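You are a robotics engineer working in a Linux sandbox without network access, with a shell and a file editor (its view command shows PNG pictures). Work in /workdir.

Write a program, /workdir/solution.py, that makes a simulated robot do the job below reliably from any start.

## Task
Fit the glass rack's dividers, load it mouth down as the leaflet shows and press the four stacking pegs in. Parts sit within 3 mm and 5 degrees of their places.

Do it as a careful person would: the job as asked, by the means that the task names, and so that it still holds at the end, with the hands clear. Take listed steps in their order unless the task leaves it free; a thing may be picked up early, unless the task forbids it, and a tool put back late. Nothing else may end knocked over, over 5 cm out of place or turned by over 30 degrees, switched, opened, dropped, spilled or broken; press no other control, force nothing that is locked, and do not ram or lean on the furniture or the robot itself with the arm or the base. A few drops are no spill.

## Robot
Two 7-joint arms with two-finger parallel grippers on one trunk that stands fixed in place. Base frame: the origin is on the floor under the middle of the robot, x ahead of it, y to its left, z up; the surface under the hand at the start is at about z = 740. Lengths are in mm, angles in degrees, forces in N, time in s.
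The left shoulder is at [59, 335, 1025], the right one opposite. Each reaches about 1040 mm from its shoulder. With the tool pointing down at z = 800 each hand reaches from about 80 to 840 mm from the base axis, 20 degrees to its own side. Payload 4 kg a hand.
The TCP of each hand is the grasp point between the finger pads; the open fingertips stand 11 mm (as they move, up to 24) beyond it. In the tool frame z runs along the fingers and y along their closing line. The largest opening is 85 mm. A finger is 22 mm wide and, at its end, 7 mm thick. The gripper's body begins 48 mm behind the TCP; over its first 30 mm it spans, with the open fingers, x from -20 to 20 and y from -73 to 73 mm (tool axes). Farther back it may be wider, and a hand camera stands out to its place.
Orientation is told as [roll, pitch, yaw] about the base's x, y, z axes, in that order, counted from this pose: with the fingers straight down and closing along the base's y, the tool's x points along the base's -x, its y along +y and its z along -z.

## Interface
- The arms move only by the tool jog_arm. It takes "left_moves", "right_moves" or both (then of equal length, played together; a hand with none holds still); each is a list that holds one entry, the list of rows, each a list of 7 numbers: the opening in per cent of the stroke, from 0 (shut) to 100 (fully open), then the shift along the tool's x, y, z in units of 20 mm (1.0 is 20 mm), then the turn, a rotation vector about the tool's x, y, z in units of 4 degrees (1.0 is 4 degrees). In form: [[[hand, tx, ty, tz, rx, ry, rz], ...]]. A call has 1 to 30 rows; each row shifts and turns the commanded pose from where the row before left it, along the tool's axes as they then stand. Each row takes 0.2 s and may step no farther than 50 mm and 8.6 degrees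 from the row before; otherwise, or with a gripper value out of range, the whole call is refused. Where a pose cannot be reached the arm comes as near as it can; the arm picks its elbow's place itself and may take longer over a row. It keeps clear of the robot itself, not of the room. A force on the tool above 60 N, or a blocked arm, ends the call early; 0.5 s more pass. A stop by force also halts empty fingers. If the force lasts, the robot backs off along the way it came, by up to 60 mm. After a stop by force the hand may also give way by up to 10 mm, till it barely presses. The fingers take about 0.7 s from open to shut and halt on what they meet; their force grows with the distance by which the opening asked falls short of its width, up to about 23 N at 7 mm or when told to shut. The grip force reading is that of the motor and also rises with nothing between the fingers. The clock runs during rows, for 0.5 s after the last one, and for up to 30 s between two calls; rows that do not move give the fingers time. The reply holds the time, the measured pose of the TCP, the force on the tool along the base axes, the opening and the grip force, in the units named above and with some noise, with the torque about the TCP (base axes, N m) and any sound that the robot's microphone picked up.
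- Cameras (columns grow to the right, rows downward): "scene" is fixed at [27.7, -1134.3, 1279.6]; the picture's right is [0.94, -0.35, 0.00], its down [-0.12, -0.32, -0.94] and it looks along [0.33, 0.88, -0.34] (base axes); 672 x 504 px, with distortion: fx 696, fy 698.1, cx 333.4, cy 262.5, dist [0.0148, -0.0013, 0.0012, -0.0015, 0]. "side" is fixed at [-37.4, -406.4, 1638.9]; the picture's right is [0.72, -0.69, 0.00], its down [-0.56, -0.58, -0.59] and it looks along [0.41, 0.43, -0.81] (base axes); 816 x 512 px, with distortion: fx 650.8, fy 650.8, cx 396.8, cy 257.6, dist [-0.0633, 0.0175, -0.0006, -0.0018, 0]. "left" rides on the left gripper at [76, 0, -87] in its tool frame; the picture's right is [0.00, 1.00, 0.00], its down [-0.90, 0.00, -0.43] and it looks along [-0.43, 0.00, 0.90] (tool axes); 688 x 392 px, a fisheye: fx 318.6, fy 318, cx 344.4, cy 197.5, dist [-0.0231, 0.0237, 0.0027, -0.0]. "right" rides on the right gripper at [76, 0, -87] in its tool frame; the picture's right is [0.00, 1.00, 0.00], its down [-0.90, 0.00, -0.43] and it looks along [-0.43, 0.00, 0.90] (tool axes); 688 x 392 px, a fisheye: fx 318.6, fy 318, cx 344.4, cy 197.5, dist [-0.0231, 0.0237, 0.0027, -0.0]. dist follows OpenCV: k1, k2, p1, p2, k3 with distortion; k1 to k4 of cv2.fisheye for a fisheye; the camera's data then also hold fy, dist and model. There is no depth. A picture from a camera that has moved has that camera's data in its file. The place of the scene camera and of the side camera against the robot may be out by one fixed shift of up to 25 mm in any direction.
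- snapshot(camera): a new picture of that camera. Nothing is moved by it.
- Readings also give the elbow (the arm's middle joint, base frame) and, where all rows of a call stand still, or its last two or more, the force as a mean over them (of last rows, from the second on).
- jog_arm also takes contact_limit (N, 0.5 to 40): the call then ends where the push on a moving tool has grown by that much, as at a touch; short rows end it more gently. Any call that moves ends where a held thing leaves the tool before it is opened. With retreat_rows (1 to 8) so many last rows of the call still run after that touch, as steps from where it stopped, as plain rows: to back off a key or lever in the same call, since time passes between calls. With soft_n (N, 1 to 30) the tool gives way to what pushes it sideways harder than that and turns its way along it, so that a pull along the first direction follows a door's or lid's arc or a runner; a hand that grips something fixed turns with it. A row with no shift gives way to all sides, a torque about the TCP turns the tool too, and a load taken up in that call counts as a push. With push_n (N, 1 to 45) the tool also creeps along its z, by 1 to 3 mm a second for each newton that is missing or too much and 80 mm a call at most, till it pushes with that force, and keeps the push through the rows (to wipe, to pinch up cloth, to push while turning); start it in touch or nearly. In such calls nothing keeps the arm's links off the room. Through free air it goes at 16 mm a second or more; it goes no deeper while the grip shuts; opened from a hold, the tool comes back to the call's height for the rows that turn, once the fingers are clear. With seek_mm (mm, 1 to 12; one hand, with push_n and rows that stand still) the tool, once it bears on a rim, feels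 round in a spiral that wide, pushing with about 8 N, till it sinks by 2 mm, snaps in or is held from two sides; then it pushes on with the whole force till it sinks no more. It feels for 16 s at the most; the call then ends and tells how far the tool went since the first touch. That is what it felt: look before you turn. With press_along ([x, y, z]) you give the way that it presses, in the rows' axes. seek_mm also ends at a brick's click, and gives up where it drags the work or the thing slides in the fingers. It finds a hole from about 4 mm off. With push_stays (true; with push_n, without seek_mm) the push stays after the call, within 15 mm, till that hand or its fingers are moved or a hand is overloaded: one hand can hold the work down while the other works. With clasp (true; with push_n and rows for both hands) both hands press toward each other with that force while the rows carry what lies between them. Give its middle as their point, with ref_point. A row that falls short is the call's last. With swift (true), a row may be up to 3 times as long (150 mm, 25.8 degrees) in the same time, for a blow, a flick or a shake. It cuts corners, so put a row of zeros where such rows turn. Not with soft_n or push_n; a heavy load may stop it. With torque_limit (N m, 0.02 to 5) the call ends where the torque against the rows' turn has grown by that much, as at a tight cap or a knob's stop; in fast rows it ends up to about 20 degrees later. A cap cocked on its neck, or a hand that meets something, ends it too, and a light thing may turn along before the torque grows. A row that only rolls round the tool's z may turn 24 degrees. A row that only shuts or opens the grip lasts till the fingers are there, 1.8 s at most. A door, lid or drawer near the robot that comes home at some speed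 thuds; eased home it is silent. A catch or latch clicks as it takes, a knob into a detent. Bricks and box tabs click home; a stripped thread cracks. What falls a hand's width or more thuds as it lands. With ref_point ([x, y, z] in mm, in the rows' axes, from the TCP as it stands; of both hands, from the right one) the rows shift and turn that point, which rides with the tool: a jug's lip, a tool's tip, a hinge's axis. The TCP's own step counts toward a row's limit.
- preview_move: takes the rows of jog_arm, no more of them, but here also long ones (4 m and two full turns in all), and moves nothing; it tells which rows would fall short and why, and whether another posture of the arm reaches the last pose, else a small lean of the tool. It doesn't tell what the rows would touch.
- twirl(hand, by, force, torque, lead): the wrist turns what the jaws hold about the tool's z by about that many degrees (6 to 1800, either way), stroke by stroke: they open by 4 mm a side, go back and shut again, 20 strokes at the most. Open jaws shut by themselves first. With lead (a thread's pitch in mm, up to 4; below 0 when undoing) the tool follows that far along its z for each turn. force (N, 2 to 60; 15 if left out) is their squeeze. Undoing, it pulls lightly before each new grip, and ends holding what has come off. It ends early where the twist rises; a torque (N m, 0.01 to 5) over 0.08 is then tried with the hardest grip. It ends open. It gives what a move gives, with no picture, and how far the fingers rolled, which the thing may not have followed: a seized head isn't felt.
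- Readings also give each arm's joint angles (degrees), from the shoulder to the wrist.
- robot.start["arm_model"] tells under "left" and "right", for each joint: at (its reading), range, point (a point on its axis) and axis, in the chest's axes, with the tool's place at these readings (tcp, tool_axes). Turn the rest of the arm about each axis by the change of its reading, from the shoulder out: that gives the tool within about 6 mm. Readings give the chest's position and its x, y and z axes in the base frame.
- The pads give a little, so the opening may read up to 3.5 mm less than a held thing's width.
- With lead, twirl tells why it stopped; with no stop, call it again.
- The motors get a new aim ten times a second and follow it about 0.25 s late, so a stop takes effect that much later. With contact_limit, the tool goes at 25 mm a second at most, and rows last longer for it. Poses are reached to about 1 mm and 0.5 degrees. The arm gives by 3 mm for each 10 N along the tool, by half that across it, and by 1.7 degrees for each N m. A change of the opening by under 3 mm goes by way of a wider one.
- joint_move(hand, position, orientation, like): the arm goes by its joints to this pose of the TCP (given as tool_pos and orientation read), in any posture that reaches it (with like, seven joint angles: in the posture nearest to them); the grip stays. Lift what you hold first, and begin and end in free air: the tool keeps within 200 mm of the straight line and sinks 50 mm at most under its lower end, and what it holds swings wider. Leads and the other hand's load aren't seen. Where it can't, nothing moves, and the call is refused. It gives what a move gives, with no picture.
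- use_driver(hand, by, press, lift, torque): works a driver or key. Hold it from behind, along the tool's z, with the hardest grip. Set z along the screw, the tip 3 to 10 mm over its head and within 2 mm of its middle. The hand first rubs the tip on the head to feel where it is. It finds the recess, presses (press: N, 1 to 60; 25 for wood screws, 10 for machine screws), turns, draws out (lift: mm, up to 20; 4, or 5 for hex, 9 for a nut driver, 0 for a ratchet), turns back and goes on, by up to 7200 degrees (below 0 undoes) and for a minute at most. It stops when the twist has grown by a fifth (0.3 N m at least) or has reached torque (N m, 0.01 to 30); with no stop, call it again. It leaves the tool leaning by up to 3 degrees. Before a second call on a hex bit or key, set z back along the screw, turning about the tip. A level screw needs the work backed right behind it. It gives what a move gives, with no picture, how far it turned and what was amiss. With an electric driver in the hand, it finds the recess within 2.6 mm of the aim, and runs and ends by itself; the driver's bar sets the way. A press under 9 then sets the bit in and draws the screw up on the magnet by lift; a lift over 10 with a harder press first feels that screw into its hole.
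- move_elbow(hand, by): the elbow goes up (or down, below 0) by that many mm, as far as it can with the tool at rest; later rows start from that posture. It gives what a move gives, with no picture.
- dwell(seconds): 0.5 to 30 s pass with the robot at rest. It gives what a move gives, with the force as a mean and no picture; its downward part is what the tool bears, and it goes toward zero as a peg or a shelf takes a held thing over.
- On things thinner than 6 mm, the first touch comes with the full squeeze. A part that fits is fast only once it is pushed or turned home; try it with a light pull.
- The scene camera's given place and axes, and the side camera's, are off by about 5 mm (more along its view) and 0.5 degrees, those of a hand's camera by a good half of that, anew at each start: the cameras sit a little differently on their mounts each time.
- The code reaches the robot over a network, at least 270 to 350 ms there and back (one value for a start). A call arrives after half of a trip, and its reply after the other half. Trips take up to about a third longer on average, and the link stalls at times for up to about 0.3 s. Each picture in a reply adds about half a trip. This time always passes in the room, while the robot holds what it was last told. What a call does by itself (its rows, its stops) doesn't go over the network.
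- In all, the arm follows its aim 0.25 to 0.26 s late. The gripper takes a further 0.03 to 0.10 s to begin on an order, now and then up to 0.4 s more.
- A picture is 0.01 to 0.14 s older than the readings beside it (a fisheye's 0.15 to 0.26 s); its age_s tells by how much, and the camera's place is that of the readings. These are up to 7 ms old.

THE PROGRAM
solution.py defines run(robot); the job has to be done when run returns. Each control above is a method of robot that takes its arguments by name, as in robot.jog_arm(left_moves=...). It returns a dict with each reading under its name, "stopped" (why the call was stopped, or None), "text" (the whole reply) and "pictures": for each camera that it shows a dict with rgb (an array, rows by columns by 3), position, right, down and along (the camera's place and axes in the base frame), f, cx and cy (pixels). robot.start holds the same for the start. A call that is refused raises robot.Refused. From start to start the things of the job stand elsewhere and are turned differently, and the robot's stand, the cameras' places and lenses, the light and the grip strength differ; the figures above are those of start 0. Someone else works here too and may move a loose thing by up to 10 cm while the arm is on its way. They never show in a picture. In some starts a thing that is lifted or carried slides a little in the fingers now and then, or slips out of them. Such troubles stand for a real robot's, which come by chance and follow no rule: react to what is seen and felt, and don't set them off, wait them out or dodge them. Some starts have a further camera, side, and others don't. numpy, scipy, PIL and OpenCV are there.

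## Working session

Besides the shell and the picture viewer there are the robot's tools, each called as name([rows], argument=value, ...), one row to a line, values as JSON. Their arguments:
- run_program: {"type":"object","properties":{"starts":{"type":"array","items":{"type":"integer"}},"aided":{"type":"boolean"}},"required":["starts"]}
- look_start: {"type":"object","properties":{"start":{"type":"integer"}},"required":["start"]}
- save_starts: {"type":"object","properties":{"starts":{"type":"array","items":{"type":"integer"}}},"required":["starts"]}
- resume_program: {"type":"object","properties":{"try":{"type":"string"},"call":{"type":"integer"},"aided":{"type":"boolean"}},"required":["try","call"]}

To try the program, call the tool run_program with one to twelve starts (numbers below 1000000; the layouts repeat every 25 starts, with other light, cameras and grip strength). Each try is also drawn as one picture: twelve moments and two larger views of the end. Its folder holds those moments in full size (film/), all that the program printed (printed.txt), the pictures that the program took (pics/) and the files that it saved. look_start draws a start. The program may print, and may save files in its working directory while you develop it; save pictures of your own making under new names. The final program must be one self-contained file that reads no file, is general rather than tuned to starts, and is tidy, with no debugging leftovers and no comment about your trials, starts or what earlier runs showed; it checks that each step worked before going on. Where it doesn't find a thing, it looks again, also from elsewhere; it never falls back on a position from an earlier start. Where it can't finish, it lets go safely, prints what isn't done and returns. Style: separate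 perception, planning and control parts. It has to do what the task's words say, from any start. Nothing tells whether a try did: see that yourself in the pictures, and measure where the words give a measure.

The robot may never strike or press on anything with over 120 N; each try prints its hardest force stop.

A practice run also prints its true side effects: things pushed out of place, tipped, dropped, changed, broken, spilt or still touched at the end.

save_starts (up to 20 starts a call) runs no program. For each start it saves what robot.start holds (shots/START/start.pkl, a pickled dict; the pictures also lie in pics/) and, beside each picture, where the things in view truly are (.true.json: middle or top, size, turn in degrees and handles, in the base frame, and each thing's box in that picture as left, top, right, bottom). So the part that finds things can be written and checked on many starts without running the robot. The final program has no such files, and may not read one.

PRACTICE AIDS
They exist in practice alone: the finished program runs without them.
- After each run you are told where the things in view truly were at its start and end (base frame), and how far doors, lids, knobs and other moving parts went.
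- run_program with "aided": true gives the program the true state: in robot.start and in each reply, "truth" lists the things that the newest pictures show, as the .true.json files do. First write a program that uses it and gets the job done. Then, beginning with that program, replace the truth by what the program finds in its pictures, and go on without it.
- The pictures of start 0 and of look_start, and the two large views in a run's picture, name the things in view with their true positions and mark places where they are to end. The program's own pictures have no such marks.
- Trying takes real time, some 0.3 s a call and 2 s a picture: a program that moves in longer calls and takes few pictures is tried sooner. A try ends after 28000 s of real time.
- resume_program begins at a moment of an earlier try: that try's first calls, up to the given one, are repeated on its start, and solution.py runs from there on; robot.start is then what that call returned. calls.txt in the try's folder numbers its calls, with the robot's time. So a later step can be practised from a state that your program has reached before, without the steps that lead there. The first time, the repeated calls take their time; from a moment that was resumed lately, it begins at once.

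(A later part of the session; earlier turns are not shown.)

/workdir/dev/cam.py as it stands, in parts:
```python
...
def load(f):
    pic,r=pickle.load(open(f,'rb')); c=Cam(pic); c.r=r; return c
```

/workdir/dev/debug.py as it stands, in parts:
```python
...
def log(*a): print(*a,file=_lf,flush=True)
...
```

run_program(starts=[0,2,3,4,5,6,7,8,9,10,11,26])

```text
start 0: the program ran to its end; ended at 821 s after 488 calls; force stops 0; side effects: none; picture: runs/010_start0/film.png
truly, at the start (base frame, mm): 
truly, at the end (base frame, mm): glass rack middle [417.0, -10.0, 770.0], turned -7.0 degrees; blue divider middle [421.0, 24.0, 773.0], turned -7.0 degrees; yellow divider middle [385.0, -5.0, 773.0], turned -97.0 degrees; blue divider middle [414.0, -42.0, 773.0], turned -7.0 degrees; yellow divider middle [450.0, -14.0, 773.0], turned -97.0 degrees; brass measure middle [476.0, -83.0, 784.0], turned 83.0 degrees; brass measure middle [344.0, -67.0, 784.0], turned 83.0 degrees; brass measure middle [410.0, -75.0, 784.0], turned 83.0 degrees; green beaker middle [417.0, -10.0, 787.0], turned 83.0 degrees; green beaker middle [483.0, -18.0, 787.0], turned 83.0 degrees; green beaker middle [352.0, -2.0, 787.0], turned 84.0 degrees; tasting glass middle [490.0, 49.0, 790.0], turned 83.0 degrees; tasting glass middle [425.0, 56.0, 790.0], turned 84.0 degrees; tasting glass middle [360.0, 64.0, 790.0], turned 83.0 degrees; stacking peg middle [297.0, -104.0, 815.0], turned -159.0 degrees; stacking peg middle [323.0, 110.0, 815.0], turned -61.0 degrees

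start 2: the program ran to its end; ended at 699 s after 411 calls; force stops 0; side effects: none; picture: runs/010_start2/film.png
truly, at the start (base frame, mm): 
truly, at the end (base frame, mm): glass rack middle [516.0, 23.0, 770.0], turned -89.0 degrees; blue divider middle [484.0, 23.0, 773.0], turned -89.0 degrees; yellow divider middle [516.0, 56.0, 773.0], turned -179.0 degrees; blue divider middle [550.0, 24.0, 773.0], turned -89.0 degrees; yellow divider middle [517.0, -10.0, 773.0], turned 1.0 degrees; brass measure middle [451.0, 88.0, 784.0], turned 60.0 degrees; brass measure middle [451.0, -46.0, 784.0], turned 106.0 degrees; brass measure middle [451.0, 21.0, 784.0], turned 91.0 degrees; green beaker middle [518.0, 23.0, 787.0], turned 90.0 degrees; green beaker middle [515.0, 89.0, 787.0], turned 90.0 degrees; green beaker middle [518.0, -44.0, 787.0], turned 90.0 degrees; tasting glass middle [582.0, 89.0, 790.0], turned 90.0 degrees; tasting glass middle [583.0, 23.0, 790.0], turned 90.0 degrees; tasting glass middle [583.0, -41.0, 790.0], turned 104.0 degrees; stacking peg middle [323.0, 308.0, 767.0], turned -153.0 degrees; stacking peg middle [436.0, 463.0, 753.0], turned -90.0 degrees
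Stopped: the fingers did not close on the stacking peg.
Not done: 4 of 4 of the kind 'stacking peg' not seen in place.

start 3: the program ran to its end; ended at 858 s after 508 calls; force stops 0; side effects: none; picture: runs/010_start3/film.png
truly, at the start (base frame, mm): 
truly, at the end (base frame, mm): glass rack middle [458.0, 55.0, 770.0], turned -90.0 degrees; blue divider middle [425.0, 55.0, 773.0], turned -90.0 degrees; yellow divider middle [459.0, 88.0, 773.0], turned 180.0 degrees; blue divider middle [491.0, 54.0, 773.0], turned -90.0 degrees; yellow divider middle [459.0, 21.0, 773.0], turned 0.0 degrees; brass measure middle [393.0, 120.0, 784.0], turned 88.0 degrees; brass measure middle [392.0, -12.0, 784.0], turned 87.0 degrees; brass measure middle [393.0, 54.0, 784.0], turned 87.0 degrees; green beaker middle [459.0, 54.0, 787.0], turned 87.0 degrees; green beaker middle [458.0, 120.0, 787.0], turned 57.0 degrees; green beaker middle [458.0, -13.0, 787.0], turned 87.0 degrees; tasting glass middle [524.0, 121.0, 790.0], turned 87.0 degrees; tasting glass middle [524.0, 54.0, 790.0], turned 87.0 degrees; tasting glass middle [524.0, -13.0, 790.0], turned 57.0 degrees; stacking peg middle [567.0, 162.0, 815.0], turned 5.0 degrees; stacking peg middle [349.0, -52.0, 815.0], turned 175.0 degrees

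start 4: the program ran to its end; ended at 881 s after 512 calls; force stops 0; side effects: none; picture: runs/010_start4/film.png
truly, at the start (base frame, mm): glass rack middle [567.0, -98.0, 770.0], turned -80.0 degrees; blue divider middle [680.0, 195.0, 771.0], turned -90.0 degrees; yellow divider middle [625.0, 195.0, 771.0], turned -90.0 degrees; blue divider middle [570.0, 195.0, 771.0], turned -90.0 degrees; yellow divider middle [515.0, 195.0, 771.0], turned -90.0 degrees; brass measure middle [655.0, -312.0, 782.0], turned 90.0 degrees; brass measure middle [555.0, -478.0, 782.0], turned 90.0 degrees; brass measure middle [455.0, -395.0, 782.0], turned 90.0 degrees; green beaker middle [655.0, -395.0, 785.0], turned 90.0 degrees; green beaker middle [555.0, -312.0, 785.0], turned 90.0 degrees; green beaker middle [455.0, -478.0, 785.0], turned 90.0 degrees; tasting glass middle [455.0, -312.0, 788.0], turned 90.0 degrees; tasting glass middle [555.0, -395.0, 788.0], turned 90.0 degrees; tasting glass middle [655.0, -478.0, 788.0], turned 90.0 degrees; stacking peg middle [762.0, 201.0, 749.0], turned 83.0 degrees; stacking peg middle [388.0, 18.0, 767.0], turned 75.0 degrees
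truly, at the end (base frame, mm): glass rack middle [567.0, -100.0, 770.0], turned -80.0 degrees; blue divider middle [599.0, -95.0, 773.0], turned -80.0 degrees; yellow divider middle [561.0, -68.0, 773.0], turned -170.0 degrees; blue divider middle [534.0, -107.0, 773.0], turned -80.0 degrees; yellow divider middle [572.0, -133.0, 773.0], turned -170.0 degrees; brass measure middle [489.0, -47.0, 784.0], turned 86.0 degrees; brass measure middle [513.0, -177.0, 784.0], turned 85.0 degrees; brass measure middle [500.0, -112.0, 784.0], turned 85.0 degrees; green beaker middle [567.0, -102.0, 787.0], turned 31.0 degrees; green beaker middle [555.0, -35.0, 787.0], turned 85.0 degrees; green beaker middle [577.0, -166.0, 787.0], turned 85.0 degrees; tasting glass middle [620.0, -24.0, 790.0], turned 85.0 degrees; tasting glass middle [630.0, -89.0, 790.0], turned 40.0 degrees; tasting glass middle [643.0, -154.0, 790.0], turned 85.0 degrees; stacking peg middle [479.0, -226.0, 815.0], turned 68.0 degrees; stacking peg middle [654.0, 25.0, 815.0], turned 70.0 degrees
Stopped: there is no free way for the right hand.

start 5: the program ran to its end; ended at 707 s after 423 calls; force stops 0; side effects: none; picture: runs/010_start5/film.png
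truly, at the start (base frame, mm): 
truly, at the end (base frame, mm): glass rack middle [565.0, -55.0, 770.0], turned -91.0 degrees; blue divider middle [533.0, -55.0, 773.0], turned -91.0 degrees; yellow divider middle [567.0, -22.0, 773.0], turned 179.0 degrees; blue divider middle [599.0, -56.0, 773.0], turned -91.0 degrees; yellow divider middle [566.0, -89.0, 773.0], turned 179.0 degrees; brass measure middle [499.0, -121.0, 784.0], turned 91.0 degrees; brass measure middle [499.0, -55.0, 784.0], turned 88.0 degrees; brass measure middle [500.0, 11.0, 784.0], turned 88.0 degrees; green beaker middle [566.0, -55.0, 787.0], turned 88.0 degrees; green beaker middle [567.0, 10.0, 787.0], turned 88.0 degrees; green beaker middle [565.0, -121.0, 787.0], turned 43.0 degrees; tasting glass middle [632.0, 11.0, 790.0], turned 88.0 degrees; tasting glass middle [632.0, -56.0, 790.0], turned 88.0 degrees; tasting glass middle [631.0, -121.0, 790.0], turned 88.0 degrees; stacking peg middle [457.0, -162.0, 815.0], turned 82.0 degrees; stacking peg middle [806.0, 194.0, 767.0], turned 88.0 degrees
Stopped: there is no free way for the left hand.
Not done: 3 of 4 of the kind 'stacking peg' not seen in place.

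start 6: the program ran to its end; ended at 667 s after 491 calls; force stops 0; side effects: none; picture: runs/010_start6/film.png
truly, at the start (base frame, mm): 
truly, at the end (base frame, mm): 
Stopped: no yellow divider was found where a hand can take it.
Not done: 1 of 2 of the kind 'yellow divider' not seen in place.
Not done: 3 of 3 of the kind 'tasting glass' not seen in place.
Not done: 3 of 3 of the kind 'green beaker' not seen in place.
Not done: 3 of 3 of the kind 'brass measure' not seen in place.
Not done: 4 of 4 of the kind 'stacking peg' not seen in place.

start 7: the program ran to its end; ended at 954 s after 586 calls; force stops 0; side effects: none; picture: runs/010_start7/film.png
truly, at the start (base frame, mm): 
truly, at the end (base frame, mm): glass rack middle [433.0, -48.0, 770.0], turned -79.0 degrees; blue divider middle [400.0, -54.0, 773.0], turned -79.0 degrees; yellow divider middle [426.0, -16.0, 773.0], turned -169.0 degrees; blue divider middle [465.0, -42.0, 773.0], turned -79.0 degrees; yellow divider middle [439.0, -80.0, 773.0], turned -169.0 degrees; brass measure middle [356.0, 4.0, 784.0], turned 86.0 degrees; brass measure middle [380.0, -126.0, 784.0], turned 86.0 degrees; brass measure middle [367.0, -61.0, 784.0], turned 86.0 degrees; green beaker middle [433.0, -48.0, 787.0], turned 86.0 degrees; green beaker middle [420.0, 17.0, 787.0], turned 86.0 degrees; green beaker middle [446.0, -114.0, 787.0], turned 82.0 degrees; tasting glass middle [484.0, 30.0, 790.0], turned 116.0 degrees; tasting glass middle [498.0, -35.0, 790.0], turned 86.0 degrees; tasting glass middle [511.0, -99.0, 790.0], turned 42.0 degrees; stacking peg middle [306.0, 37.0, 814.0], turned -51.0 degrees; stacking peg middle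 [348.0, -175.0, 815.0], turned -101.0 degrees

start 8: the program ran to its end; ended at 4075 s after 3309 calls; force stops 0; side effects: none; picture: runs/010_start8/film.png
truly, at the start (base frame, mm): 
truly, at the end (base frame, mm): glass rack middle [460.0, 95.0, 770.0], turned 79.0 degrees; blue divider middle [428.0, 101.0, 773.0], turned -101.0 degrees; yellow divider middle [467.0, 127.0, 773.0], turned -11.0 degrees; blue divider middle [493.0, 89.0, 773.0], turned -101.0 degrees; yellow divider middle [455.0, 63.0, 773.0], turned -11.0 degrees; brass measure middle [606.0, -111.0, 782.0], turned 90.0 degrees; brass measure middle [505.0, -277.0, 782.0], turned 90.0 degrees; brass measure middle [405.0, -193.0, 782.0], turned 90.0 degrees; green beaker middle [605.0, -194.0, 785.0], turned 90.0 degrees; green beaker middle [505.0, -111.0, 785.0], turned 90.0 degrees; green beaker middle [405.0, -276.0, 785.0], turned 90.0 degrees; tasting glass middle [383.0, 42.0, 790.0], turned 94.0 degrees; tasting glass middle [371.0, -87.0, 788.0], turned 78.0 degrees; tasting glass middle [420.0, -103.0, 788.0], turned 87.0 degrees; stacking peg middle [370.0, 392.0, 771.0], turned 154.0 degrees; stacking peg middle [514.0, 570.0, 767.0], turned 38.0 degrees
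Stopped: the tasting glass or its neighbours are not where they were.
Not done: 2 of 3 of the kind 'tasting glass' not seen in place.
Not done: 3 of 3 of the kind 'green beaker' not seen in place.
Not done: 3 of 3 of the kind 'brass measure' not seen in place.
Not done: 4 of 4 of the kind 'stacking peg' not seen in place.

start 9: the program ran to its end; ended at 864 s after 514 calls; force stops 0; side effects: none; picture: runs/010_start9/film.png
truly, at the start (base frame, mm): 
truly, at the end (base frame, mm): glass rack middle [522.0, 64.0, 770.0], turned -89.0 degrees; blue divider middle [489.0, 64.0, 773.0], turned -89.0 degrees; yellow divider middle [522.0, 97.0, 773.0], turned 1.0 degrees; blue divider middle [555.0, 65.0, 773.0], turned -89.0 degrees; yellow divider middle [523.0, 32.0, 773.0], turned -179.0 degrees; brass measure middle [454.0, 129.0, 784.0], turned 91.0 degrees; brass measure middle [457.0, -4.0, 784.0], turned 92.0 degrees; brass measure middle [456.0, 64.0, 784.0], turned 92.0 degrees; green beaker middle [523.0, 64.0, 787.0], turned 103.0 degrees; green beaker middle [520.0, 132.0, 787.0], turned 106.0 degrees; green beaker middle [525.0, -2.0, 787.0], turned 92.0 degrees; tasting glass middle [589.0, 66.0, 790.0], turned 91.0 degrees; tasting glass middle [590.0, 0.0, 790.0], turned 92.0 degrees; tasting glass middle [586.0, 130.0, 790.0], turned 17.0 degrees; stacking peg middle [633.0, -41.0, 815.0], turned -85.0 degrees; stacking peg middle [411.0, 170.0, 815.0], turned -167.0 degrees

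start 10: the program ran to its end; ended at 67 s after 35 calls; force stops 0; side effects: none; picture: runs/010_start10/film.png
truly, at the start (base frame, mm): 
truly, at the end (base frame, mm): 
Stopped: the right hand did not get where it was sent.
Not done: 2 of 2 of the kind 'blue divider' not seen in place.
Not done: 2 of 2 of the kind 'yellow divider' not seen in place.
Not done: 3 of 3 of the kind 'tasting glass' not seen in place.
Not done: 3 of 3 of the kind 'green beaker' not seen in place.
Not done: 3 of 3 of the kind 'brass measure' not seen in place.
Not done: 4 of 4 of the kind 'stacking peg' not seen in place.

start 11: the program ran to its end; ended at 717 s after 415 calls; force stops 0; side effects: none; picture: runs/010_start11/film.png
truly, at the start (base frame, mm): glass rack middle [517.0, 15.0, 770.0], turned 91.0 degrees; blue divider middle [686.0, 298.0, 771.0], turned -91.0 degrees; yellow divider middle [631.0, 299.0, 771.0], turned -91.0 degrees; blue divider middle [576.0, 299.0, 771.0], turned -91.0 degrees; yellow divider middle [521.0, 300.0, 771.0], turned -91.0 degrees; brass measure middle [656.0, -209.0, 782.0], turned 89.0 degrees; brass measure middle [554.0, -373.0, 782.0], turned 89.0 degrees; brass measure middle [455.0, -289.0, 782.0], turned 89.0 degrees; green beaker middle [655.0, -292.0, 785.0], turned 89.0 degrees; green beaker middle [556.0, -207.0, 785.0], turned 89.0 degrees; green beaker middle [454.0, -372.0, 785.0], turned 89.0 degrees; tasting glass middle [456.0, -206.0, 788.0], turned 89.0 degrees; tasting glass middle [555.0, -290.0, 788.0], turned 89.0 degrees; tasting glass middle [654.0, -375.0, 788.0], turned 89.0 degrees; stacking peg middle [492.0, 272.0, 771.0], turned 72.0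 degrees; stacking peg middle [718.0, 359.0, 771.0], turned -89.0 degrees
truly, at the end (base frame, mm): glass rack middle [517.0, 13.0, 770.0], turned 91.0 degrees; blue divider middle [484.0, 12.0, 773.0], turned -89.0 degrees; yellow divider middle [517.0, 46.0, 773.0], turned -179.0 degrees; blue divider middle [550.0, 13.0, 773.0], turned -89.0 degrees; yellow divider middle [518.0, -21.0, 773.0], turned -179.0 degrees; brass measure middle [583.0, 80.0, 784.0], turned 91.0 degrees; brass measure middle [584.0, -53.0, 784.0], turned 150.0 degrees; brass measure middle [584.0, 16.0, 784.0], turned 91.0 degrees; green beaker middle [517.0, 14.0, 787.0], turned 91.0 degrees; green beaker middle [516.0, 78.0, 787.0], turned 91.0 degrees; green beaker middle [519.0, -54.0, 787.0], turned 91.0 degrees; tasting glass middle [449.0, 77.0, 790.0], turned 30.0 degrees; tasting glass middle [451.0, 12.0, 790.0], turned 90.0 degrees; tasting glass middle [452.0, -55.0, 790.0], turned 91.0 degrees; stacking peg middle [412.0, -97.0, 815.0], turned 74.0 degrees; stacking peg middle [407.0, 118.0, 815.0], turned -88.0 degrees
Stopped: no stacking peg was found where a hand can take it.
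Not done: 1 of 4 of the kind 'stacking peg' not seen in place.

start 26: the program ran to its end; ended at 780 s after 481 calls; force stops 0; side effects: none; picture: runs/010_start26/film.png
truly, at the start (base frame, mm): glass rack middle [560.0, 0.0, 770.0], turned -90.0 degrees; blue divider middle [681.0, 310.0, 771.0], turned -91.0 degrees; yellow divider middle [626.0, 311.0, 771.0], turned -91.0 degrees; blue divider middle [571.0, 311.0, 771.0], turned -91.0 degrees; yellow divider middle [516.0, 312.0, 771.0], turned -91.0 degrees; brass measure middle [647.0, -197.0, 782.0], turned 89.0 degrees; brass measure middle [545.0, -361.0, 782.0], turned 89.0 degrees; brass measure middle [446.0, -277.0, 782.0], turned 89.0 degrees; green beaker middle [646.0, -280.0, 785.0], turned 89.0 degrees; green beaker middle [547.0, -195.0, 785.0], turned 89.0 degrees; green beaker middle [444.0, -360.0, 785.0], turned 89.0 degrees; tasting glass middle [447.0, -194.0, 788.0], turned 89.0 degrees; tasting glass middle [546.0, -278.0, 788.0], turned 89.0 degrees; tasting glass middle [645.0, -363.0, 788.0], turned 89.0 degrees; stacking peg middle [796.0, 342.0, 767.0], turned 168.0 degrees; stacking peg middle [510.0, 476.0, 767.0], turned -174.0 degrees
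truly, at the end (base frame, mm): glass rack middle [560.0, 0.0, 770.0], turned -90.0 degrees; blue divider middle [527.0, 0.0, 773.0], turned -90.0 degrees; yellow divider middle [560.0, 32.0, 773.0], turned 0.0 degrees; blue divider middle [593.0, 0.0, 773.0], turned -90.0 degrees; yellow divider middle [561.0, -34.0, 773.0], turned -180.0 degrees; brass measure middle [495.0, 66.0, 784.0], turned 90.0 degrees; brass measure middle [495.0, -67.0, 784.0], turned 74.0 degrees; brass measure middle [494.0, 1.0, 784.0], turned 89.0 degrees; green beaker middle [560.0, -2.0, 787.0], turned 59.0 degrees; green beaker middle [558.0, 66.0, 787.0], turned 90.0 degrees; green beaker middle [562.0, -66.0, 787.0], turned 74.0 degrees; tasting glass middle [626.0, -1.0, 790.0], turned 89.0 degrees; tasting glass middle [627.0, -66.0, 790.0], turned 89.0 degrees; tasting glass middle [626.0, 66.0, 790.0], turned 89.0 degrees; stacking peg middle [668.0, -108.0, 815.0], turned 154.0 degrees; stacking peg middle [510.0, 476.0, 767.0], turned -174.0 degrees
Stopped: there is no free way for the left hand.
Not done: 1 of 4 of the kind 'stacking peg' not seen in place.
```

```bash
cd /workdir; cat > dev/ev.sh <<'E'
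#!/bin/bash
# ev.sh run [starts...] : the notable events of each start
r=$1; shift
for s in ${@:-$(ls -d /workdir/runs/${r}_start* | sed 's/.*start//' | sort -n)}; do echo "== $s"; grep -nE '^!!|preview NO|RELAY|^END|Traceback|Error|thud' /workdir/runs/${r}_start$s/log.txt | sed 's/ ([0-9.]*s)//' | cut -c1-${W:-170} | awk '{k=$0; sub(/^[0-9]*:/,"",k); if(k!=p) print; p=k}' | head -${N:-14}; done
E
chmod +x dev/ev.sh; dev/ev.sh 010
```

```text
== 0
50:!! FOUND peg [276.2 490.2 769.5] tilt 0 fit 0.49
412:!! SETBACK in fetch : the fingers met something on their way down to the stacking peg
415:  preview NO left left hand would fall short: row 4, 5, 6 (row 4: joint 4 at its end (1 is at the shoulder); short by 85.0 mm and 25.0 degrees; another posture of the
416:  preview NO left left hand would fall short: row 4, 5, 6 (row 4: joint 4 at its end (1 is at the shoulder); short by 78.0 mm and 23.0 degrees; no clear posture reach
426:!! SETBACK in fetch : the fingers met something on their way down to the stacking peg
429:  preview NO left left hand would fall short: row 5, 6 (row 5: the arm would meet the robot's body; short by 84.0 mm and 26.0 degrees; no clear posture reaches the la
438:!! SETBACK in fetch : the fingers met something on their way down to the stacking peg
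452:  preview NO left left hand would fall short: row 1, 2, 3 (row 1: joint 4 at its end (1 is at the shoulder); short by 92.0 mm and 28.0 degrees; no clear posture reach
468:  preview NO left left hand would fall short: row 1, 2, 3, 4, 5 (row 1: the arm would meet the robot's body; short by 92.0 mm and 29.0 degrees; another posture of the
470:  preview NO left left hand would fall short: row 1, 2, 3, 4, 5 (row 1: the arm would meet the robot's body; short by 92.0 mm and 28.0 degrees; another posture of the
598:END 17
== 2
35:!! SETBACK in calibrate : the rack did not keep its place in the pictures
256:!! LOST clear [ 606.  -332.3  788.5]
257:!! FOUND clear [ 576.6 -328.6  784.6] tilt 0 fit 0.67
258:!! SETBACK in fetch : the tasting glass is no longer under the hand
460:!! SETBACK in fetch : there is no free way for the left hand
485:!! SETBACK in fetch : the fingers did not close on the stacking peg
489:END 13
== 3
605:END 17
== 4
294:!! LOST green [ 654.9 -394.3  785.6]
295:!! FOUND green [ 601.2 -379.2  784.7] tilt 0 fit 1.00
296:!! SETBACK in fetch : the green beaker is no longer under the hand
449:RELAY PLAN left peg at [762.1 202.4 747.2] tilt 90 cost 41.5 open 40 tool [767.5 201.7 766.1] [ -2.  -14.9  -7.5] end [682.4 200.3 772.5] [13.  -7.5 60. ]
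618:!! SETBACK in look_at : there is no free way for the right hand
620:END 17
== 5
157:!! SETBACK in put_in : the yellow divider met something on its way in
212:!! LOST clear [ 555.4 -337.2  789.7]
213:!! FOUND clear [ 578.3 -321.9  785.8] tilt 0 fit 0.80
214:!! SETBACK in fetch : the tasting glass is no longer under the hand
371:!! SETBACK in put_in : the brass measure slipped out of the fingers
429:!! FOUND brass [ 658.2 -259.9  780.8] tilt 0 fit 0.82
492:!! SETBACK in fetch : there is no free way for the left hand
509:END 14
== 6
42:  preview NO left left hand would fall short: row 5, 6 (row 5: joint 1 at its end (1 is at the shoulder); short by 20.0 mm and 0.0 degrees; another posture of the arm 
43:  preview NO left left hand would fall short: row 5, 6 (row 5: joint 1 at its end (1 is at the shoulder); short by 10.0 mm and 0.0 degrees; another posture of the arm 
45:  preview NO left left hand would fall short: row 5, 6 (row 5: joint 1 at its end (1 is at the shoulder); short by 4.0 mm and 0.0 degrees; another posture of the arm r
46:  preview NO left left hand would fall short: row 5, 6 (row 5: joint 1 at its end (1 is at the shoulder); short by 27.0 mm and 0.0 degrees; another posture of the arm 
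59:  preview NO left left hand would fall short: row 1, 2 (row 1: joint 1 at its end (1 is at the shoulder); short by 9.0 mm and 0.0 degrees; another posture of the arm r
67:!! SETBACK in put_in : the left hand did not get where it was sent
68:  preview NO left left hand would fall short: row 1, 2 (row 1: joint 1 at its end (1 is at the shoulder); short by 43.0 mm and 1.0 degrees; another posture of the arm 
82:!! SETBACK in put_in : the blue divider met something on its way in
90:!! SETBACK in put_in : the left hand did not get where it was sent
91:  preview NO left left hand would fall short: row 1, 2 (row 1: joint 1 at its end (1 is at the shoulder); short by 64.0 mm and 16.0 degrees; another posture of the arm
133:!! SETBACK in put_in : the blue divider met something on its way in
152:  preview NO left left hand would fall short: row 5, 6 (row 5: joint 1 at its end (1 is at the shoulder); short by 41.0 mm and 11.0 degrees; another posture of the ar
153:  preview NO left left hand would fall short: row 5, 6 (row 5: joint 1 at its end (1 is at the shoulder); short by 39.0 mm and 11.0 degrees; another posture of the ar
165:  preview NO left left hand would fall short: row 2, 3 (row 2: joint 1 at its end (1 is at the shoulder); short by 41.0 mm and 11.0 degrees; another posture of the ar
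== 7
212:!! SETBACK in fetch : the right hand did not get where it was sent
676:END 17
== 8
160:  preview NO right right hand would fall short: row 4, 5 (row 4: joint 1 at its end (1 is at the shoulder); short by 207.0 mm and 3.0 degrees; another posture of the 
161:  preview NO right right hand would fall short: row 4, 5 (row 4: joint 1 at its end (1 is at the shoulder); short by 207.0 mm and 41.0 degrees; another posture of the
162:  preview NO right right hand would fall short: row 4, 5 (row 4: joint 1 at its end (1 is at the shoulder); short by 207.0 mm and 8.0 degrees; another posture of the 
163:  preview NO right right hand would fall short: row 4, 5 (row 4: joint 1 at its end (1 is at the shoulder); short by 206.0 mm and 51.0 degrees; another posture of the
164:  preview NO right right hand would fall short: row 4, 5 (row 4: joint 1 at its end (1 is at the shoulder); short by 249.0 mm and 35.0 degrees; another posture of the
165:  preview NO right right hand would fall short: row 4, 5 (row 4: joint 1 at its end (1 is at the shoulder); short by 236.0 mm and 46.0 degrees; another posture of the
166:  preview NO right right hand would fall short: row 5, 6 (row 5: joint 1 at its end (1 is at the shoulder); short by 81.0 mm and 2.0 degrees; another posture of the a
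167:  preview NO right right hand would fall short: row 4, 5 (row 4: joint 1 at its end (1 is at the shoulder); short by 88.0 mm and 3.0 degrees; another posture of the a
168:  preview NO right right hand would fall short: row 4, 5 (row 4: joint 1 at its end (1 is at the shoulder); short by 165.0 mm and 23.0 degrees; another posture of the
169:  preview NO right right hand would fall short: row 4, 5 (row 4: joint 1 at its end (1 is at the shoulder); short by 181.0 mm and 36.0 degrees; another posture of the
171:  preview NO right right hand would fall short: row 5, 6, 7 (row 5: joint 1 at its end (1 is at the shoulder); short by 38.0 mm and 5.0 degrees; another posture of th
172:  preview NO right right hand would fall short: row 4, 5, 6 (row 4: joint 1 at its end (1 is at the shoulder); short by 53.0 mm and 7.0 degrees; another posture of th
173:  preview NO right right hand would fall short: row 5, 6, 7 (row 5: joint 1 at its end (1 is at the shoulder); short by 47.0 mm and 7.0 degrees; another posture of th
174:  preview NO right right hand would fall short: row 4, 5, 6 (row 4: joint 1 at its end (1 is at the shoulder); short by 59.0 mm and 11.0 degrees; another posture of t
== 9
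85:!! SETBACK in put_in : the blue divider slipped out of the fingers
91:!! FOUND blue [680.5 345.5 769.8] tilt 1 fit 0.98
159:!! SETBACK in put_in : the yellow divider slipped out of the fingers
165:!! FOUND yellow [624.7 345.9 772.4] tilt 1 fit 0.99
305:!! SETBACK in post_lookout : there is no free way for the right hand
456:!! SETBACK in fetch : the left hand did not get where it was sent
459:!! SETBACK in fetch : there is no free way for the left hand
463:!! SETBACK in fetch : the left hand did not get where it was sent
625:END 17
== 10
32:!! SETBACK in calibrate : the rack did not keep its place in the pictures
34:!! SETBACK in survey : the right hand did not get where it was sent
38:END 0
== 11
356:!! SETBACK in post_lookout : there is no free way for the right hand
495:!! SETBACK in choose_fetch : no stacking peg was found where a hand can take it
505:END 16
== 26
44:!! FOUND peg [395.1 -94.2 768. ] tilt 0 fit 0.74
289:!! LOST green [ 646.2 -279.6  786.1]
290:!! FOUND green [ 574.5 -244.   785.9] tilt 0 fit 1.00
291:!! SETBACK in fetch : the green beaker is no longer under the hand
571:!! SETBACK in post_lookout : there is no free way for the left hand
580:END 16
```

```bash
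cd /workdir/runs; cut -c1-200 010_start10/log.txt; sed -n 1,40p 010_start2/log.txt | cut -c1-150 | grep -v look; sed -n '42p' 010_start6/log.txt; sed -n '160p' 010_start8/log.txt; sed -n '415p;429p' 010_start0/log.txt
```

```text
     #1 r t2.5 n9 [ 419.  -449.5 1039.7] e [-1.   0.5 -0.3] [ 0. -0.  0.] F [-0.8 -0.1  0. ] w 85.2   
     look v001 right [ 419.  -449.5 1039.7] call 2
     #3 l t4.5 n3 [ 418.3   59.3 1039.6] e [-1.7 -0.7 -0.4] [ 0. -0.  0.] F [-0.4  0.7  0. ] w 85.1   
     look v002 left [ 418.3   59.3 1039.6] call 4
     #5 l t9.0 n7 [506.5 111.3 962.3] e [ 0.4 -1.   0.6] [-0. -0.  0.] F [-0.4 -0.4 -0.6] w 85.1   
     look v003 left [506.5 111.3 962.3] call 6
     #7 l t11.6 n6 [515.5  -6.8 933.3] e [0.6 0.9 0.2] [-0. -0.  0.] F [0.  0.3 0.6] w 85.1   
     look v004 left [515.5  -6.8 933.3] call 8
     #9 l t14.2 n6 [428.   -6.9 936.4] e [-0.2  0.8  2. ] [ -0. -22.  -0.] F [-0.3  0.3 -0.5] w 85.1   
     look v005 left [428.   -6.9 936.4] call 10
     #11 l t19.2 n18 [506.2  51.7 928.4] e [ 0.1  0.6 -1.7] [-22.   0.  90.] F [ 1.  -0.5 -0.1] w 85.1   
     look v006 left [506.2  51.7 928.4] call 12
     #13 l t24.2 n18 [447.9  -7.7 929.6] e [ 0.6 -0.  -0.5] [  0. -22. 180.] F [-0.4  0.5  0.8] w 85.1   
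     look v007 left [447.9  -7.7 929.6] call 14
     #15 l t27.4 n9 [456.9 123.3 961.1] e [-1.2  1.   1.8] [  0. -10. 180.] F [-0.5 -0.1  0.1] w 85.1   
     look v008 left [456.9 123.3 961.1] call 16
CAL left 6 [-0.61, -1.34, 5.54, -0.03, -0.03, 0.32, 0.0, 0.0, 0.36] rack [507.1  -4.7 740. ] ax[  0   0 100] yaw-9.0 (2.2s)
     #18 l t33.5 n12 [671.  293.1 992.4] e [ 2.3 -2.2 -0.2] [ -0.  -0. 180.] F [ 0.1 -0.4  0. ] w 85.1   
     look v009 left [671.  293.1 992.4] call 19
     #21 l t37.2 n10 [388.6 293.9 993.5] e [-0.1 -1.4  0.9] [  0.  -0. 180.] F [ 0.4 -0.8 -0.2] w 85.1   
     look v010 left [388.6 293.9 993.5] call 22
     #23 l t45.2 n28 [ 420.6  448.4 1037.8] e [ 0.6  0.8 -2.2] [ 0.  0. -0.] F [ 0.2 -0.7 -0.3] w 85.1   
     #24 r t48.6 n13 [ 507.3 -126.2  962.8] e [ 0.2 -1.5  1.1] [ 0. -0.  0.] F [ 0.2 -0.1  0.7] w 85.2   
     look v011 right [ 507.3 -126.2  962.8] call 25
     #26 r t51.6 n7 [513.9  -4.  930.5] e [-2.   0.7 -2.6] [ 0. -0.  0.] F [-0.9 -0.1 -0.2] w 85.2   
     look v012 right [513.9  -4.  930.5] call 27
     #28 r t54.6 n8 [429.9  -5.3 934.2] e [ 0.8 -0.6 -0.2] [ -0. -22.   0.] F [0.  0.5 0.2] w 85.2   
     look v013 right [429.9  -5.3 934.2] call 29
     #30 r t57.2 n18 [445.3 -17.1 935. ] e [-61.8  46.4   4.9] [  4. -17. -18.] F [ 0.5 -0.1 -0.6] w 85.2   
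     #31 r t58.3 n23 [445.3 -17.1 935.1] e [ -3.  -12.4   5. ] [  4. -17. -18.] F [-0.4  0.   0.2] w 85.2   
     #32 r t59.8 n26 [445.1 -16.7 959.7] e [-14.  118.    0.4] [  5. -17. -18.] F [-1.  -0.1  0.8] w 85.2   
!! SETBACK in calibrate : the rack did not keep its place in the pictures
     #33 r t61.8 n16 [ 444.   -18.3 1001.1] e [ 24.  434.1 -38.9] [  5. -17. -18.] F [-0.1  0.9  0.7] w 85.2   
!! SETBACK in survey : the right hand did not get where it was sent
     #34 r t62.8 n15 [ 444.1  -20.7 1020.3] e [ 24.1 431.7 -19.7] [  5. -17. -17.] F [ 0.7 -0.4  0.4] w 85.2   
!! SETBACK in survey : the right hand did not get where it was sent
     #35 r t66.7 n15 [ 418.6 -452.7 1039.3] e [-1.4 -0.3 -0.7] [ 0. -0.  0.] F [ 0.  -0.6 -0.1] w 85.2   
END 0
     #1 r t2.9 n11 [ 419.7 -450.9 1040.8] e [-0.3 -0.9  0.8] [ 0. -0.  0.] F [ 0.6  0.5 -0.5] w 85.2   
     #3 l t5.5 n6 [ 419.3   58.5 1041.1] e [-0.7 -1.5  1.1] [ 0. -0.  0.] F [-0.1  0.6  0.2] w 85.2   
     #5 l t10.1 n8 [523.7 141.2 962.6] e [ 0.1 -0.2  0.9] [ 0. -0.  0.] F [0.2 0.2 0.8] w 85.2   
     #7 l t12.8 n7 [531.9  24.1 932.4] e [-0.5  2.7 -0.7] [ 0. -0.  0.] F [-0.1 -0.4  0.2] w 85.2   
     #9 l t15.4 n6 [446.2  22.8 934.3] e [ 0.6  1.4 -0.1] [ -0. -22.  -0.] F [ 1.  -0.3  0.2] w 85.2   
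     #11 l t20.3 n18 [523.1  78.6 929. ] e [-0.5 -1.6 -1.1] [-22.  -0.  90.] F [-0.3 -0.4 -0.8] w 85.2   
     #13 l t25.3 n18 [465.1  20.6 930.2] e [ 0.3 -0.8  0.1] [ -0. -22. 180.] F [0.6 0.2 0.4] w 85.2   
     #15 l t28.4 n9 [475.2 151.6 959.1] e [-0.4  0.2 -0.2] [ -0. -10. 180.] F [-0.2  0.3 -0.5] w 85.2   
CAL left 6 [0.04, 0.85, -3.23, -0.29, 0.12, -0.06, 0.0, 0.0, 0.29] rack [515.7  23.8 740. ] ax[  0   0 100] yaw0.4 (1.9s)
     #18 l t33.9 n11 [668.4 322.6 992.4] e [-0.3 -1.2 -0.2] [  0.   0. 180.] F [1.1 0.5 1.1] w 85.2   
     #21 l t37.6 n10 [389.4 326.8 993.8] e [0.7 3.  1.2] [  0.   0. 180.] F [-0.3  0.5  0.4] w 85.2   
     #23 l t45.7 n28 [ 419.6  461.4 1041.4] e [-0.4 -0.5  1.4] [ 0. -0.  0.] F [-0.2  0.5  0.8] w 85.2   
     #24 r t49.3 n14 [515.5 -95.5 963. ] e [-0.2  0.7  1.3] [ 0. -0.  0.] F [ 0.5 -0.1  0. ] w 85.2   
     #26 r t52.0 n7 [524.5  24.1 933.1] e [0.  0.3 0. ] [ 0. -0.  0.] F [-0.6 -0.1 -0.4] w 85.2   
     #28 r t54.6 n6 [438.1  23.6 933. ] e [ 0.4 -0.2 -1.4] [ -0. -22.   0.] F [ 0.2 -0.3  0.3] w 85.2   
     #30 r t59.5 n18 [516.1 -36.1 930.6] e [ 0.4 -1.1  0.5] [ 22.   0. -90.] F [ 0.4 -0.7 -0.1] w 85.2   
     #32 r t64.5 n18 [457.1  24.8 930.2] e [0.2 1.  0.1] [   0.  -22. -180.] F [ 0.6 -1.1 -0.9] w 85.2   
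     #34 r t67.6 n9 [ 467.  -106.5  956.8] e [-0.7 -0.3 -2.5] [  -0.  -10. -180.] F [ 0.1  0.  -0.1] w 85.2   
!! SETBACK in calibrate : the rack did not keep its place in the pictures
     #36 r t76.9 n29 [ 420.  -437.2 1040.6] e [0.  0.9 0.6] [ 0.  0. -0.] F [-0.1  0.6  0.3] w 85.2   
     #38 l t80.8 n12 [ 418.2   57.5 1039.6] e [-1.8 -2.5 -0.4] [ 0. -0.  0.] F [ 0.5 -0.1  0.2] w 85.2   
     #40 l t85.1 n8 [516.8 140.3 961.3] e [ 1.2 -0.9 -0.4] [ 0.  0. -0.] F [ 0.6  0.3 -0.8] w 85.2   
  preview NO left left hand would fall short: row 5, 6 (row 5: joint 1 at its end (1 is at the shoulder); short by 20.0 mm and 0.0 degrees; another posture of the arm reaches the last pose) (0.0s)
  preview NO right right hand would fall short: row 4, 5 (row 4: joint 1 at its end (1 is at the shoulder); short by 207.0 mm and 3.0 degrees; another posture of the arm reaches the last pose) (0.0s)
  preview NO left left hand would fall short: row 4, 5, 6 (row 4: joint 4 at its end (1 is at the shoulder); short by 85.0 mm and 25.0 degrees; another posture of the arm reaches the last pose) (0.0s)
  preview NO left left hand would fall short: row 5, 6 (row 5: the arm would meet the robot's body; short by 84.0 mm and 26.0 degrees; no clear posture reaches the last pose from here; it does with the tool turned by [0.0, 0.0, 15.0] degrees about the base axes) (0.0s)
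```

```bash
cd /workdir; cat > /tmp/b.py <<'E'
import pickle,glob,numpy as np
np.set_printoptions(suppress=True,linewidth=170,precision=2)
d=pickle.load(open('shots/6/start.pkl','rb'))
for s in ('left','right'):
    for k,v in d['arm_model'][s].items(): print(s,k,np.array(v).round(2).tolist())
for st,a,b in ((6,1,34),(8,14,50),(10,11,14)):
    print('start',st)
    for i in range(a,b):
        try: p,m=pickle.load(open(f'runs/010_start{st}/v{i:03d}.pkl','rb'))
        except: break
        s=m['side']
        if st==6 and s=='right' or st==8 and s=='left': continue
        print(i,s,np.array(m[s+'_tool_pos']).round(),np.array(m[s+'_orientation']).round(),np.array(m[s+'_joint angles']).round(),np.array(m[s+'_elbow']).round())
E
python3 /tmp/b.py; grep -m1 -A1 SURVEY runs/010_start6/log.txt | cut -c1-900; grep CAL runs/010_start[68]/log.txt | cut -c1-170
```

```text
left at [132.06, -45.05, 75.63, 88.12, 44.43, 101.41, 128.94]
left range [[-175.0, 175.0], [-126.0, 126.0], [-175.0, 175.0], [2.0, 145.0], [-175.0, 175.0], [-117.0, 117.0], [-175.0, 175.0]]
left point [[60.0, 330.0, -128.4], [64.0, 326.4, 0.0], [168.5, 432.7, 148.6], [264.1, 541.1, 301.6], [388.6, 380.2, 347.4], [453.9, 299.4, 368.5], [453.9, 299.3, 201.0]]
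left axis [[0.0, 0.0, -1.0], [0.74, -0.67, 0.0], [0.47, 0.53, 0.71], [0.64, 0.34, -0.69], [0.62, -0.76, 0.2], [0.78, 0.63, 0.0], [0.0, -0.0, -1.0]]
SURVEY leaflet [671.  50. 740.] ax[  0   0 100] yaw-1.0
  green [ 604.7 -245.5  786. ] t0 f0.99 | green [ 504.7 -162.7  786. ] t0 f0.92 | green [ 404.8 -328.8  785.9] t0 f0.89 | brass [ 604.9 -162.3  784.1] t0 f0.88 | brass [ 404.6 -245.6  783.2] t0 f0.74 | brass [ 505.  -328.5  783. ] t0 f0.69 | blue [629.5 344.2 771.8] t0 f0.82 | blue [519.6 344.5 771.6] t0 f0.74 | yellow [574.7 344.4 772. ] t0 f0.94 | yellow [464.5 344.3 772.2] t0 f0.92 | peg [736.4 365.1 769.8] t0 f0.80 | peg [428.6 444.7 771. ] t0 f0.87 | peg [318.7 380.5 768.7] t0 f0.72 | peg [359.5 124.  767.8] t0 f0.48 | clear [ 505.1 -245.9  789.1] t0 f0.74 | clear [ 605.  -328.6  789.2] t0 f0.76 | clear [ 405.1 -162.7  789.7] t0 f0.60 (11.8s)
runs/010_start6/log.txt:CAL left 4 [-0.22, 0.36, 0.82, 0.02, -0.13, 0.12, 0.0, 0.0, -0.39] rack [520.9  42.3 740. ] ax[  0   0 100] yaw-1.1 (1.3s)
runs/010_start6/log.txt:CAL right 6 [2.64, -1.75, -1.38, 0.34, 0.19, -0.11, 0.07, 0.0, 1.75] rack [520.9  42.3 740. ] ax[  0   0 100] yaw-1.0 (1.8s)
runs/010_start8/log.txt:CAL left 6 [3.05, -1.77, 2.14, -0.34, -0.04, 0.22, 0.0, 0.0, -0.06] rack [463.1  97.9 740. ] ax[  0   0 100] yaw169.1 (2.3s)
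runs/010_start8/log.txt:CAL right 6 [3.25, -0.23, -1.0, -0.03, 0.08, 0.1, -0.25, -0.22, 1.65] rack [463.1  97.9 740. ] ax[  0   0 100] yaw169.1 (1.8s)Traceback (most recent call last):
  File "/tmp/b.py", line 5, in <module>
    for k,v in d['arm_model'][s].items(): print(s,k,np.array(v).round(2).tolist())
                                                    ~~~~~~~~~~~~~~~~~^^^
numpy._core._exceptions._UFuncOutputCastingError: Cannot cast ufunc 'multiply' output from dtype('float64') to dtype('bool') with casting rule 'same_kind'
```

```bash
cd /workdir; sed -i 's/np.array(v).round(2).tolist()/np.array(v,float).round(2).tolist()/' /tmp/b.py; python3 /tmp/b.py | tail -n +5 | cut -c1-220; python3 - <<'E'
import pickle,numpy as np
for s in range(12):
    d=pickle.load(open(f'/workdir/shots/{s}/start.pkl','rb')); print(s,np.round(d['left_joint angles']),np.round(d['right_joint angles']),d['chest position'])
E
```

```text
left slides [0.0, 0.0, 0.0, 0.0, 0.0, 0.0, 0.0]
left tcp [454.1, 299.2, 59.0]
left tool_axes [[-1.0, -0.0, -0.0], [-0.0, 1.0, -0.0], [0.0, -0.0, -1.0]]
right at [-10.08, 16.77, -45.62, 82.35, 11.94, 85.84, 144.85]
right range [[-175.0, 175.0], [-126.0, 126.0], [-175.0, 175.0], [2.0, 145.0], [-175.0, 175.0], [-117.0, 117.0], [-175.0, 175.0]]
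right point [[60.0, -330.0, -128.4], [59.1, -335.3, 0.0], [117.7, -352.2, 201.4], [174.0, -357.7, 404.2], [340.4, -232.8, 390.4], [426.7, -171.8, 382.7], [426.6, -171.6, 215.2]]
right axis [[0.0, 0.0, 1.0], [0.18, 0.98, 0.0], [-0.28, 0.05, -0.96], [-0.55, 0.81, 0.21], [-0.82, -0.57, 0.07], [-0.58, 0.82, -0.0], [-0.0, 0.0, 1.0]]
right slides [0.0, 0.0, 0.0, 0.0, 0.0, 0.0, 0.0]
right tcp [426.6, -171.6, 73.2]
right tool_axes [[-1.0, -0.0, -0.0], [-0.0, 1.0, -0.0], [0.0, -0.0, -1.0]]
start 6
2 left [ 423.   59. 1039.] [0. 0. 0.] [171. -44.  93.  84.  44.  92. 105.] [ 348.  363. 1328.]
3 left [520. 153. 961.] [0. 0. 0.] [160. -54.  96.  86.  53.  87. 117.] [ 379.  432. 1280.]
4 left [520.  95. 931.] [-0. 22. 90.] [151. -59.  95.  95.  48.  64.  30.] [ 380.  490. 1248.]
5 left [464.  37. 930.] [ -0.  22. 178.] [ 175.  -53.   94.  107.   77.   80. -100.] [ 391.  346. 1283.]
6 left [472. 164. 960.] [  0.  10. 180.] [153. -56.  81. 105.  64.  87. -80.] [ 372.  473. 1267.]
7 left [668. 342. 994.] [ -0.   0. 180.] [154. -65.  88.  52.  71. 106. -28.] [ 404.  486. 1210.]
8 left [389. 342. 994.] [ -0.   0. 180.] [120. -53.  69. 111.  48.  93. -59.] [ 229.  614. 1283.]
17 left [518. 344. 887.] [-0.  0. 90.] [136. -48. 112. 100.  48.  67.  51.] [ 291.  532. 1312.]
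18 left [518. 345. 838.] [-0.  0. 90.] [138. -52. 115. 103.  54.  62.  47.] [ 312.  541. 1292.]
19 left [488.  44. 872.] [ 0.  0. 89.] [175. -59. 106.  89.  58.  77.  15.] [ 414.  346. 1246.]
21 left [488.  43. 869.] [ 0.  0. 89.] [175. -67.  96.  88.  66.  85.  10.] [ 441.  355. 1198.]
23 left [488.  44. 870.] [ 0.  0. 89.] [174. -71.  89.  88.  71.  91.   8.] [ 454.  356. 1167.]
25 left [553.  48. 868.] [  0. -17. -91.] [ 166.  -59.  112.   86.   46.   59. -146.] [ 406.  403. 1250.]
27 left [553.  48. 887.] [  1. -16. -91.] [ 166.  -57.  112.   85.   45.   61. -145.] [ 402.  402. 1264.]
29 left [629. 354. 888.] [  0.   0. -90.] [ 147.  -57.  115.   75.   51.   78. -119.] [ 360.  514. 1257.]
30 left [631. 356. 839.] [  0.   0. -90.] [ 147.  -61.  118.   78.   54.   73. -121.] [ 368.  520. 1234.]
31 left [489.  51. 871.] [  0.   0. -91.] [ 175.  -57.  109.   90.   55.   74. -163.] [ 406.  344. 1262.]
33 left [488.  52. 870.] [ -0.   0. -91.] [ 173.  -68.   93.   90.   68.   88. -171.] [ 447.  362. 1188.]
start 8
14 right [463.  39. 930.] [  0.  22. -90.] [  5.  38. -44.  92.  12.  45.  43.] [ 314. -316. 1360.]
15 right [405.  97. 930.] [ -0.  22. 180.] [ 65.  31.   5.  91.  22.  49. -74.] [ 158. -134. 1384.]
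16 right [414. -31. 961.] [  -0.   10. -180.] [ 44.  21.  -0.  98.   9.  54. -49.] [ 170. -231. 1420.]
17 right [ 669. -203.  993.] [  0.   0. 180.] [ 12.  47.   2.  45.  -1.  88. -11.] [ 363. -271. 1311.]
18 right [ 388. -201.  990.] [  0.  -0. 180.] [ 20.  10.  -2. 107.   0.  64. -22.] [ 128. -310. 1438.]
22 right [318. -22. 958.] [ 42.   0. -60.] [ 39.   7. -32. 139.  90.  29. -30.] [ 101. -307. 1443.]
24 right [318. -22. 958.] [ 42.   0. -60.] [ 39.   7. -32. 139.  90.  29. -30.] [ 101. -307. 1443.]
28 right [253. -10. 958.] [ 42.   0. -60.] [ 49.   7. -40. 139.  79.  40. -34.] [  98. -301. 1444.]
30 right [253. -10. 958.] [ 42.   0. -60.] [ 49.   7. -40. 139.  79.  40. -34.] [  98. -300. 1442.]
34 right [ 393. -137.  958.] [ 42.   0. -20.] [118. -49.  82. 134.  50.  26.  96.] [ 218. -604. 1306.]
36 right [ 393. -137.  958.] [ 42.   0. -20.] [118. -49.  82. 134.  50.  26.  96.] [ 218. -604. 1306.]
40 right [439. -80. 959.] [ 42.   0. -10.] [134. -57.  87. 121.  50.  35. 105.] [ 311. -577. 1256.]
42 right [439. -80. 959.] [ 42.   0. -10.] [134. -57.  87. 121.  50.  35. 105.] [ 310. -578. 1257.]
46 right [ 419. -399. 1039.] [0. 0. 0.] [114. -50.  72.  99.  46.  98. 137.] [ 195. -617. 1302.]
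47 right [ 505. -195.  910.] [-0.  0.  0.] [153. -56.  97.  96.  56.  80. 116.] [ 375. -477. 1264.]
48 right [ 505. -194.  864.] [-0.  0.  0.] [154. -60. 101. 100.  61.  76. 113.] [ 387. -479. 1245.]
49 right [ 406. -114.  856.] [-0.  0.  0.] [164. -55. 101. 111.  59.  69.  94.] [ 390. -409. 1276.]
start 10
11 right [ 507. -126.  963.] [0. 0. 0.] [  62.   42.   70.   86.  -40.   80. -170.] [ 200.  -79. 1330.]
12 right [514.  -4. 930.] [ 0. -0.  0.] [  70.   65.   92.   74.  -66.   99. -174.] [ 204.   23. 1196.]
13 right [430.  -5. 934.] [ -0. -22.   0.] [  99.   68.  108.  106.  -69.   79. -167.] [  11.   62. 1176.]
0 [-10.  32. -49.  80.  24.  79. 141.] [-31.  33. -69.  87.  31.  81. 140.] [0.1, -0.0, 1024.8]
1 [ -5.  26. -35.  77.  15.  82. 151.] [-35.  20. -74.  88.  19.  87. 141.] [0.2, -0.1, 1024.9]
2 [ -9.  27. -39.  82.  17.  76. 149.] [-27.  37. -54.  80.  30.  78. 152.] [0.2, -0.1, 1024.9]
3 [-42.  29. -72.  92.  28.  80. 147.] [ -3.  20. -40.  84.  13.  81. 142.] [-0.0, -0.0, 1024.8]
4 [ 24.  20. -26.  89.   9.  73. 129.] [-53.  36. -92.  91.  36.  90. 140.] [0.0, -0.1, 1024.8]
5 [ -8.  27. -39.  80.  17.  78. 149.] [-25.  32. -61.  88.  29.  77. 141.] [-0.1, -0.1, 1024.6]
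6 [132. -45.  76.  88.  44. 101. 129.] [-10.  17. -46.  82.  12.  86. 145.] [-0.2, 0.1, 1024.8]
7 [  9.  33. -30.  70.  16.  81. 143.] [-38.  34. -80.  86.  34.  88. 139.] [-0.0, -0.0, 1024.8]
8 [134. -48.  81.  96.  47.  93. 126.] [  7.  32. -30.  72.  16.  80. 144.] [0.1, -0.1, 1024.7]
9 [-13.  23. -38.  84.  15.  77. 154.] [ 11.  24. -30.  81.  12.  78. 138.] [0.1, 0.0, 1024.7]
10 [  2.  24. -41.  83.  16.  78. 136.] [  34.   30.   59.   84.  -26.   81. -154.] [0.1, 0.1, 1024.7]
11 [  4.  17. -30.  81.   8.  84. 146.] [  0.  22. -41.  82.  14.  82. 139.] [-0.0, -0.0, 1025.0]
```

```bash
cd /workdir; cat > dev/e7.py <<'E'
import numpy as np
np.set_printoptions(suppress=True,precision=0,linewidth=200)
def run(robot):
    r=robot.start
    for side,sg in (('right',-1),('left',1)):
        print(side,np.array(r[side+'_joint angles']))
        for like in ([-40,20,-60,95,20,70,140],[-40,20,-60,95,20,70,140]):
            try:
                t=r['time']; r=robot.joint_move(hand=side,position=[440,sg*440,1040],orientation=[0,0,0],like=like)
                print('  ok %.1fs'%(r['time']-t),np.array(r[side+'_joint angles']),np.array(r[side+'_elbow']),np.array(r[side+'_tool_pos']),r['stopped'])
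            except robot.Refused as e: print('  refused',e); break
    r=robot.move_elbow(hand='left',by=-80); print(np.array(r['left_joint angles']),np.array(r['left_elbow']),r['text'][:150])
    r=robot.move_elbow(hand='left',by=200); print(np.array(r['left_joint angles']),np.array(r['left_elbow']),r['text'][:150])
E
cp dev/e7.py solution.py
```

```text
(no output)
```

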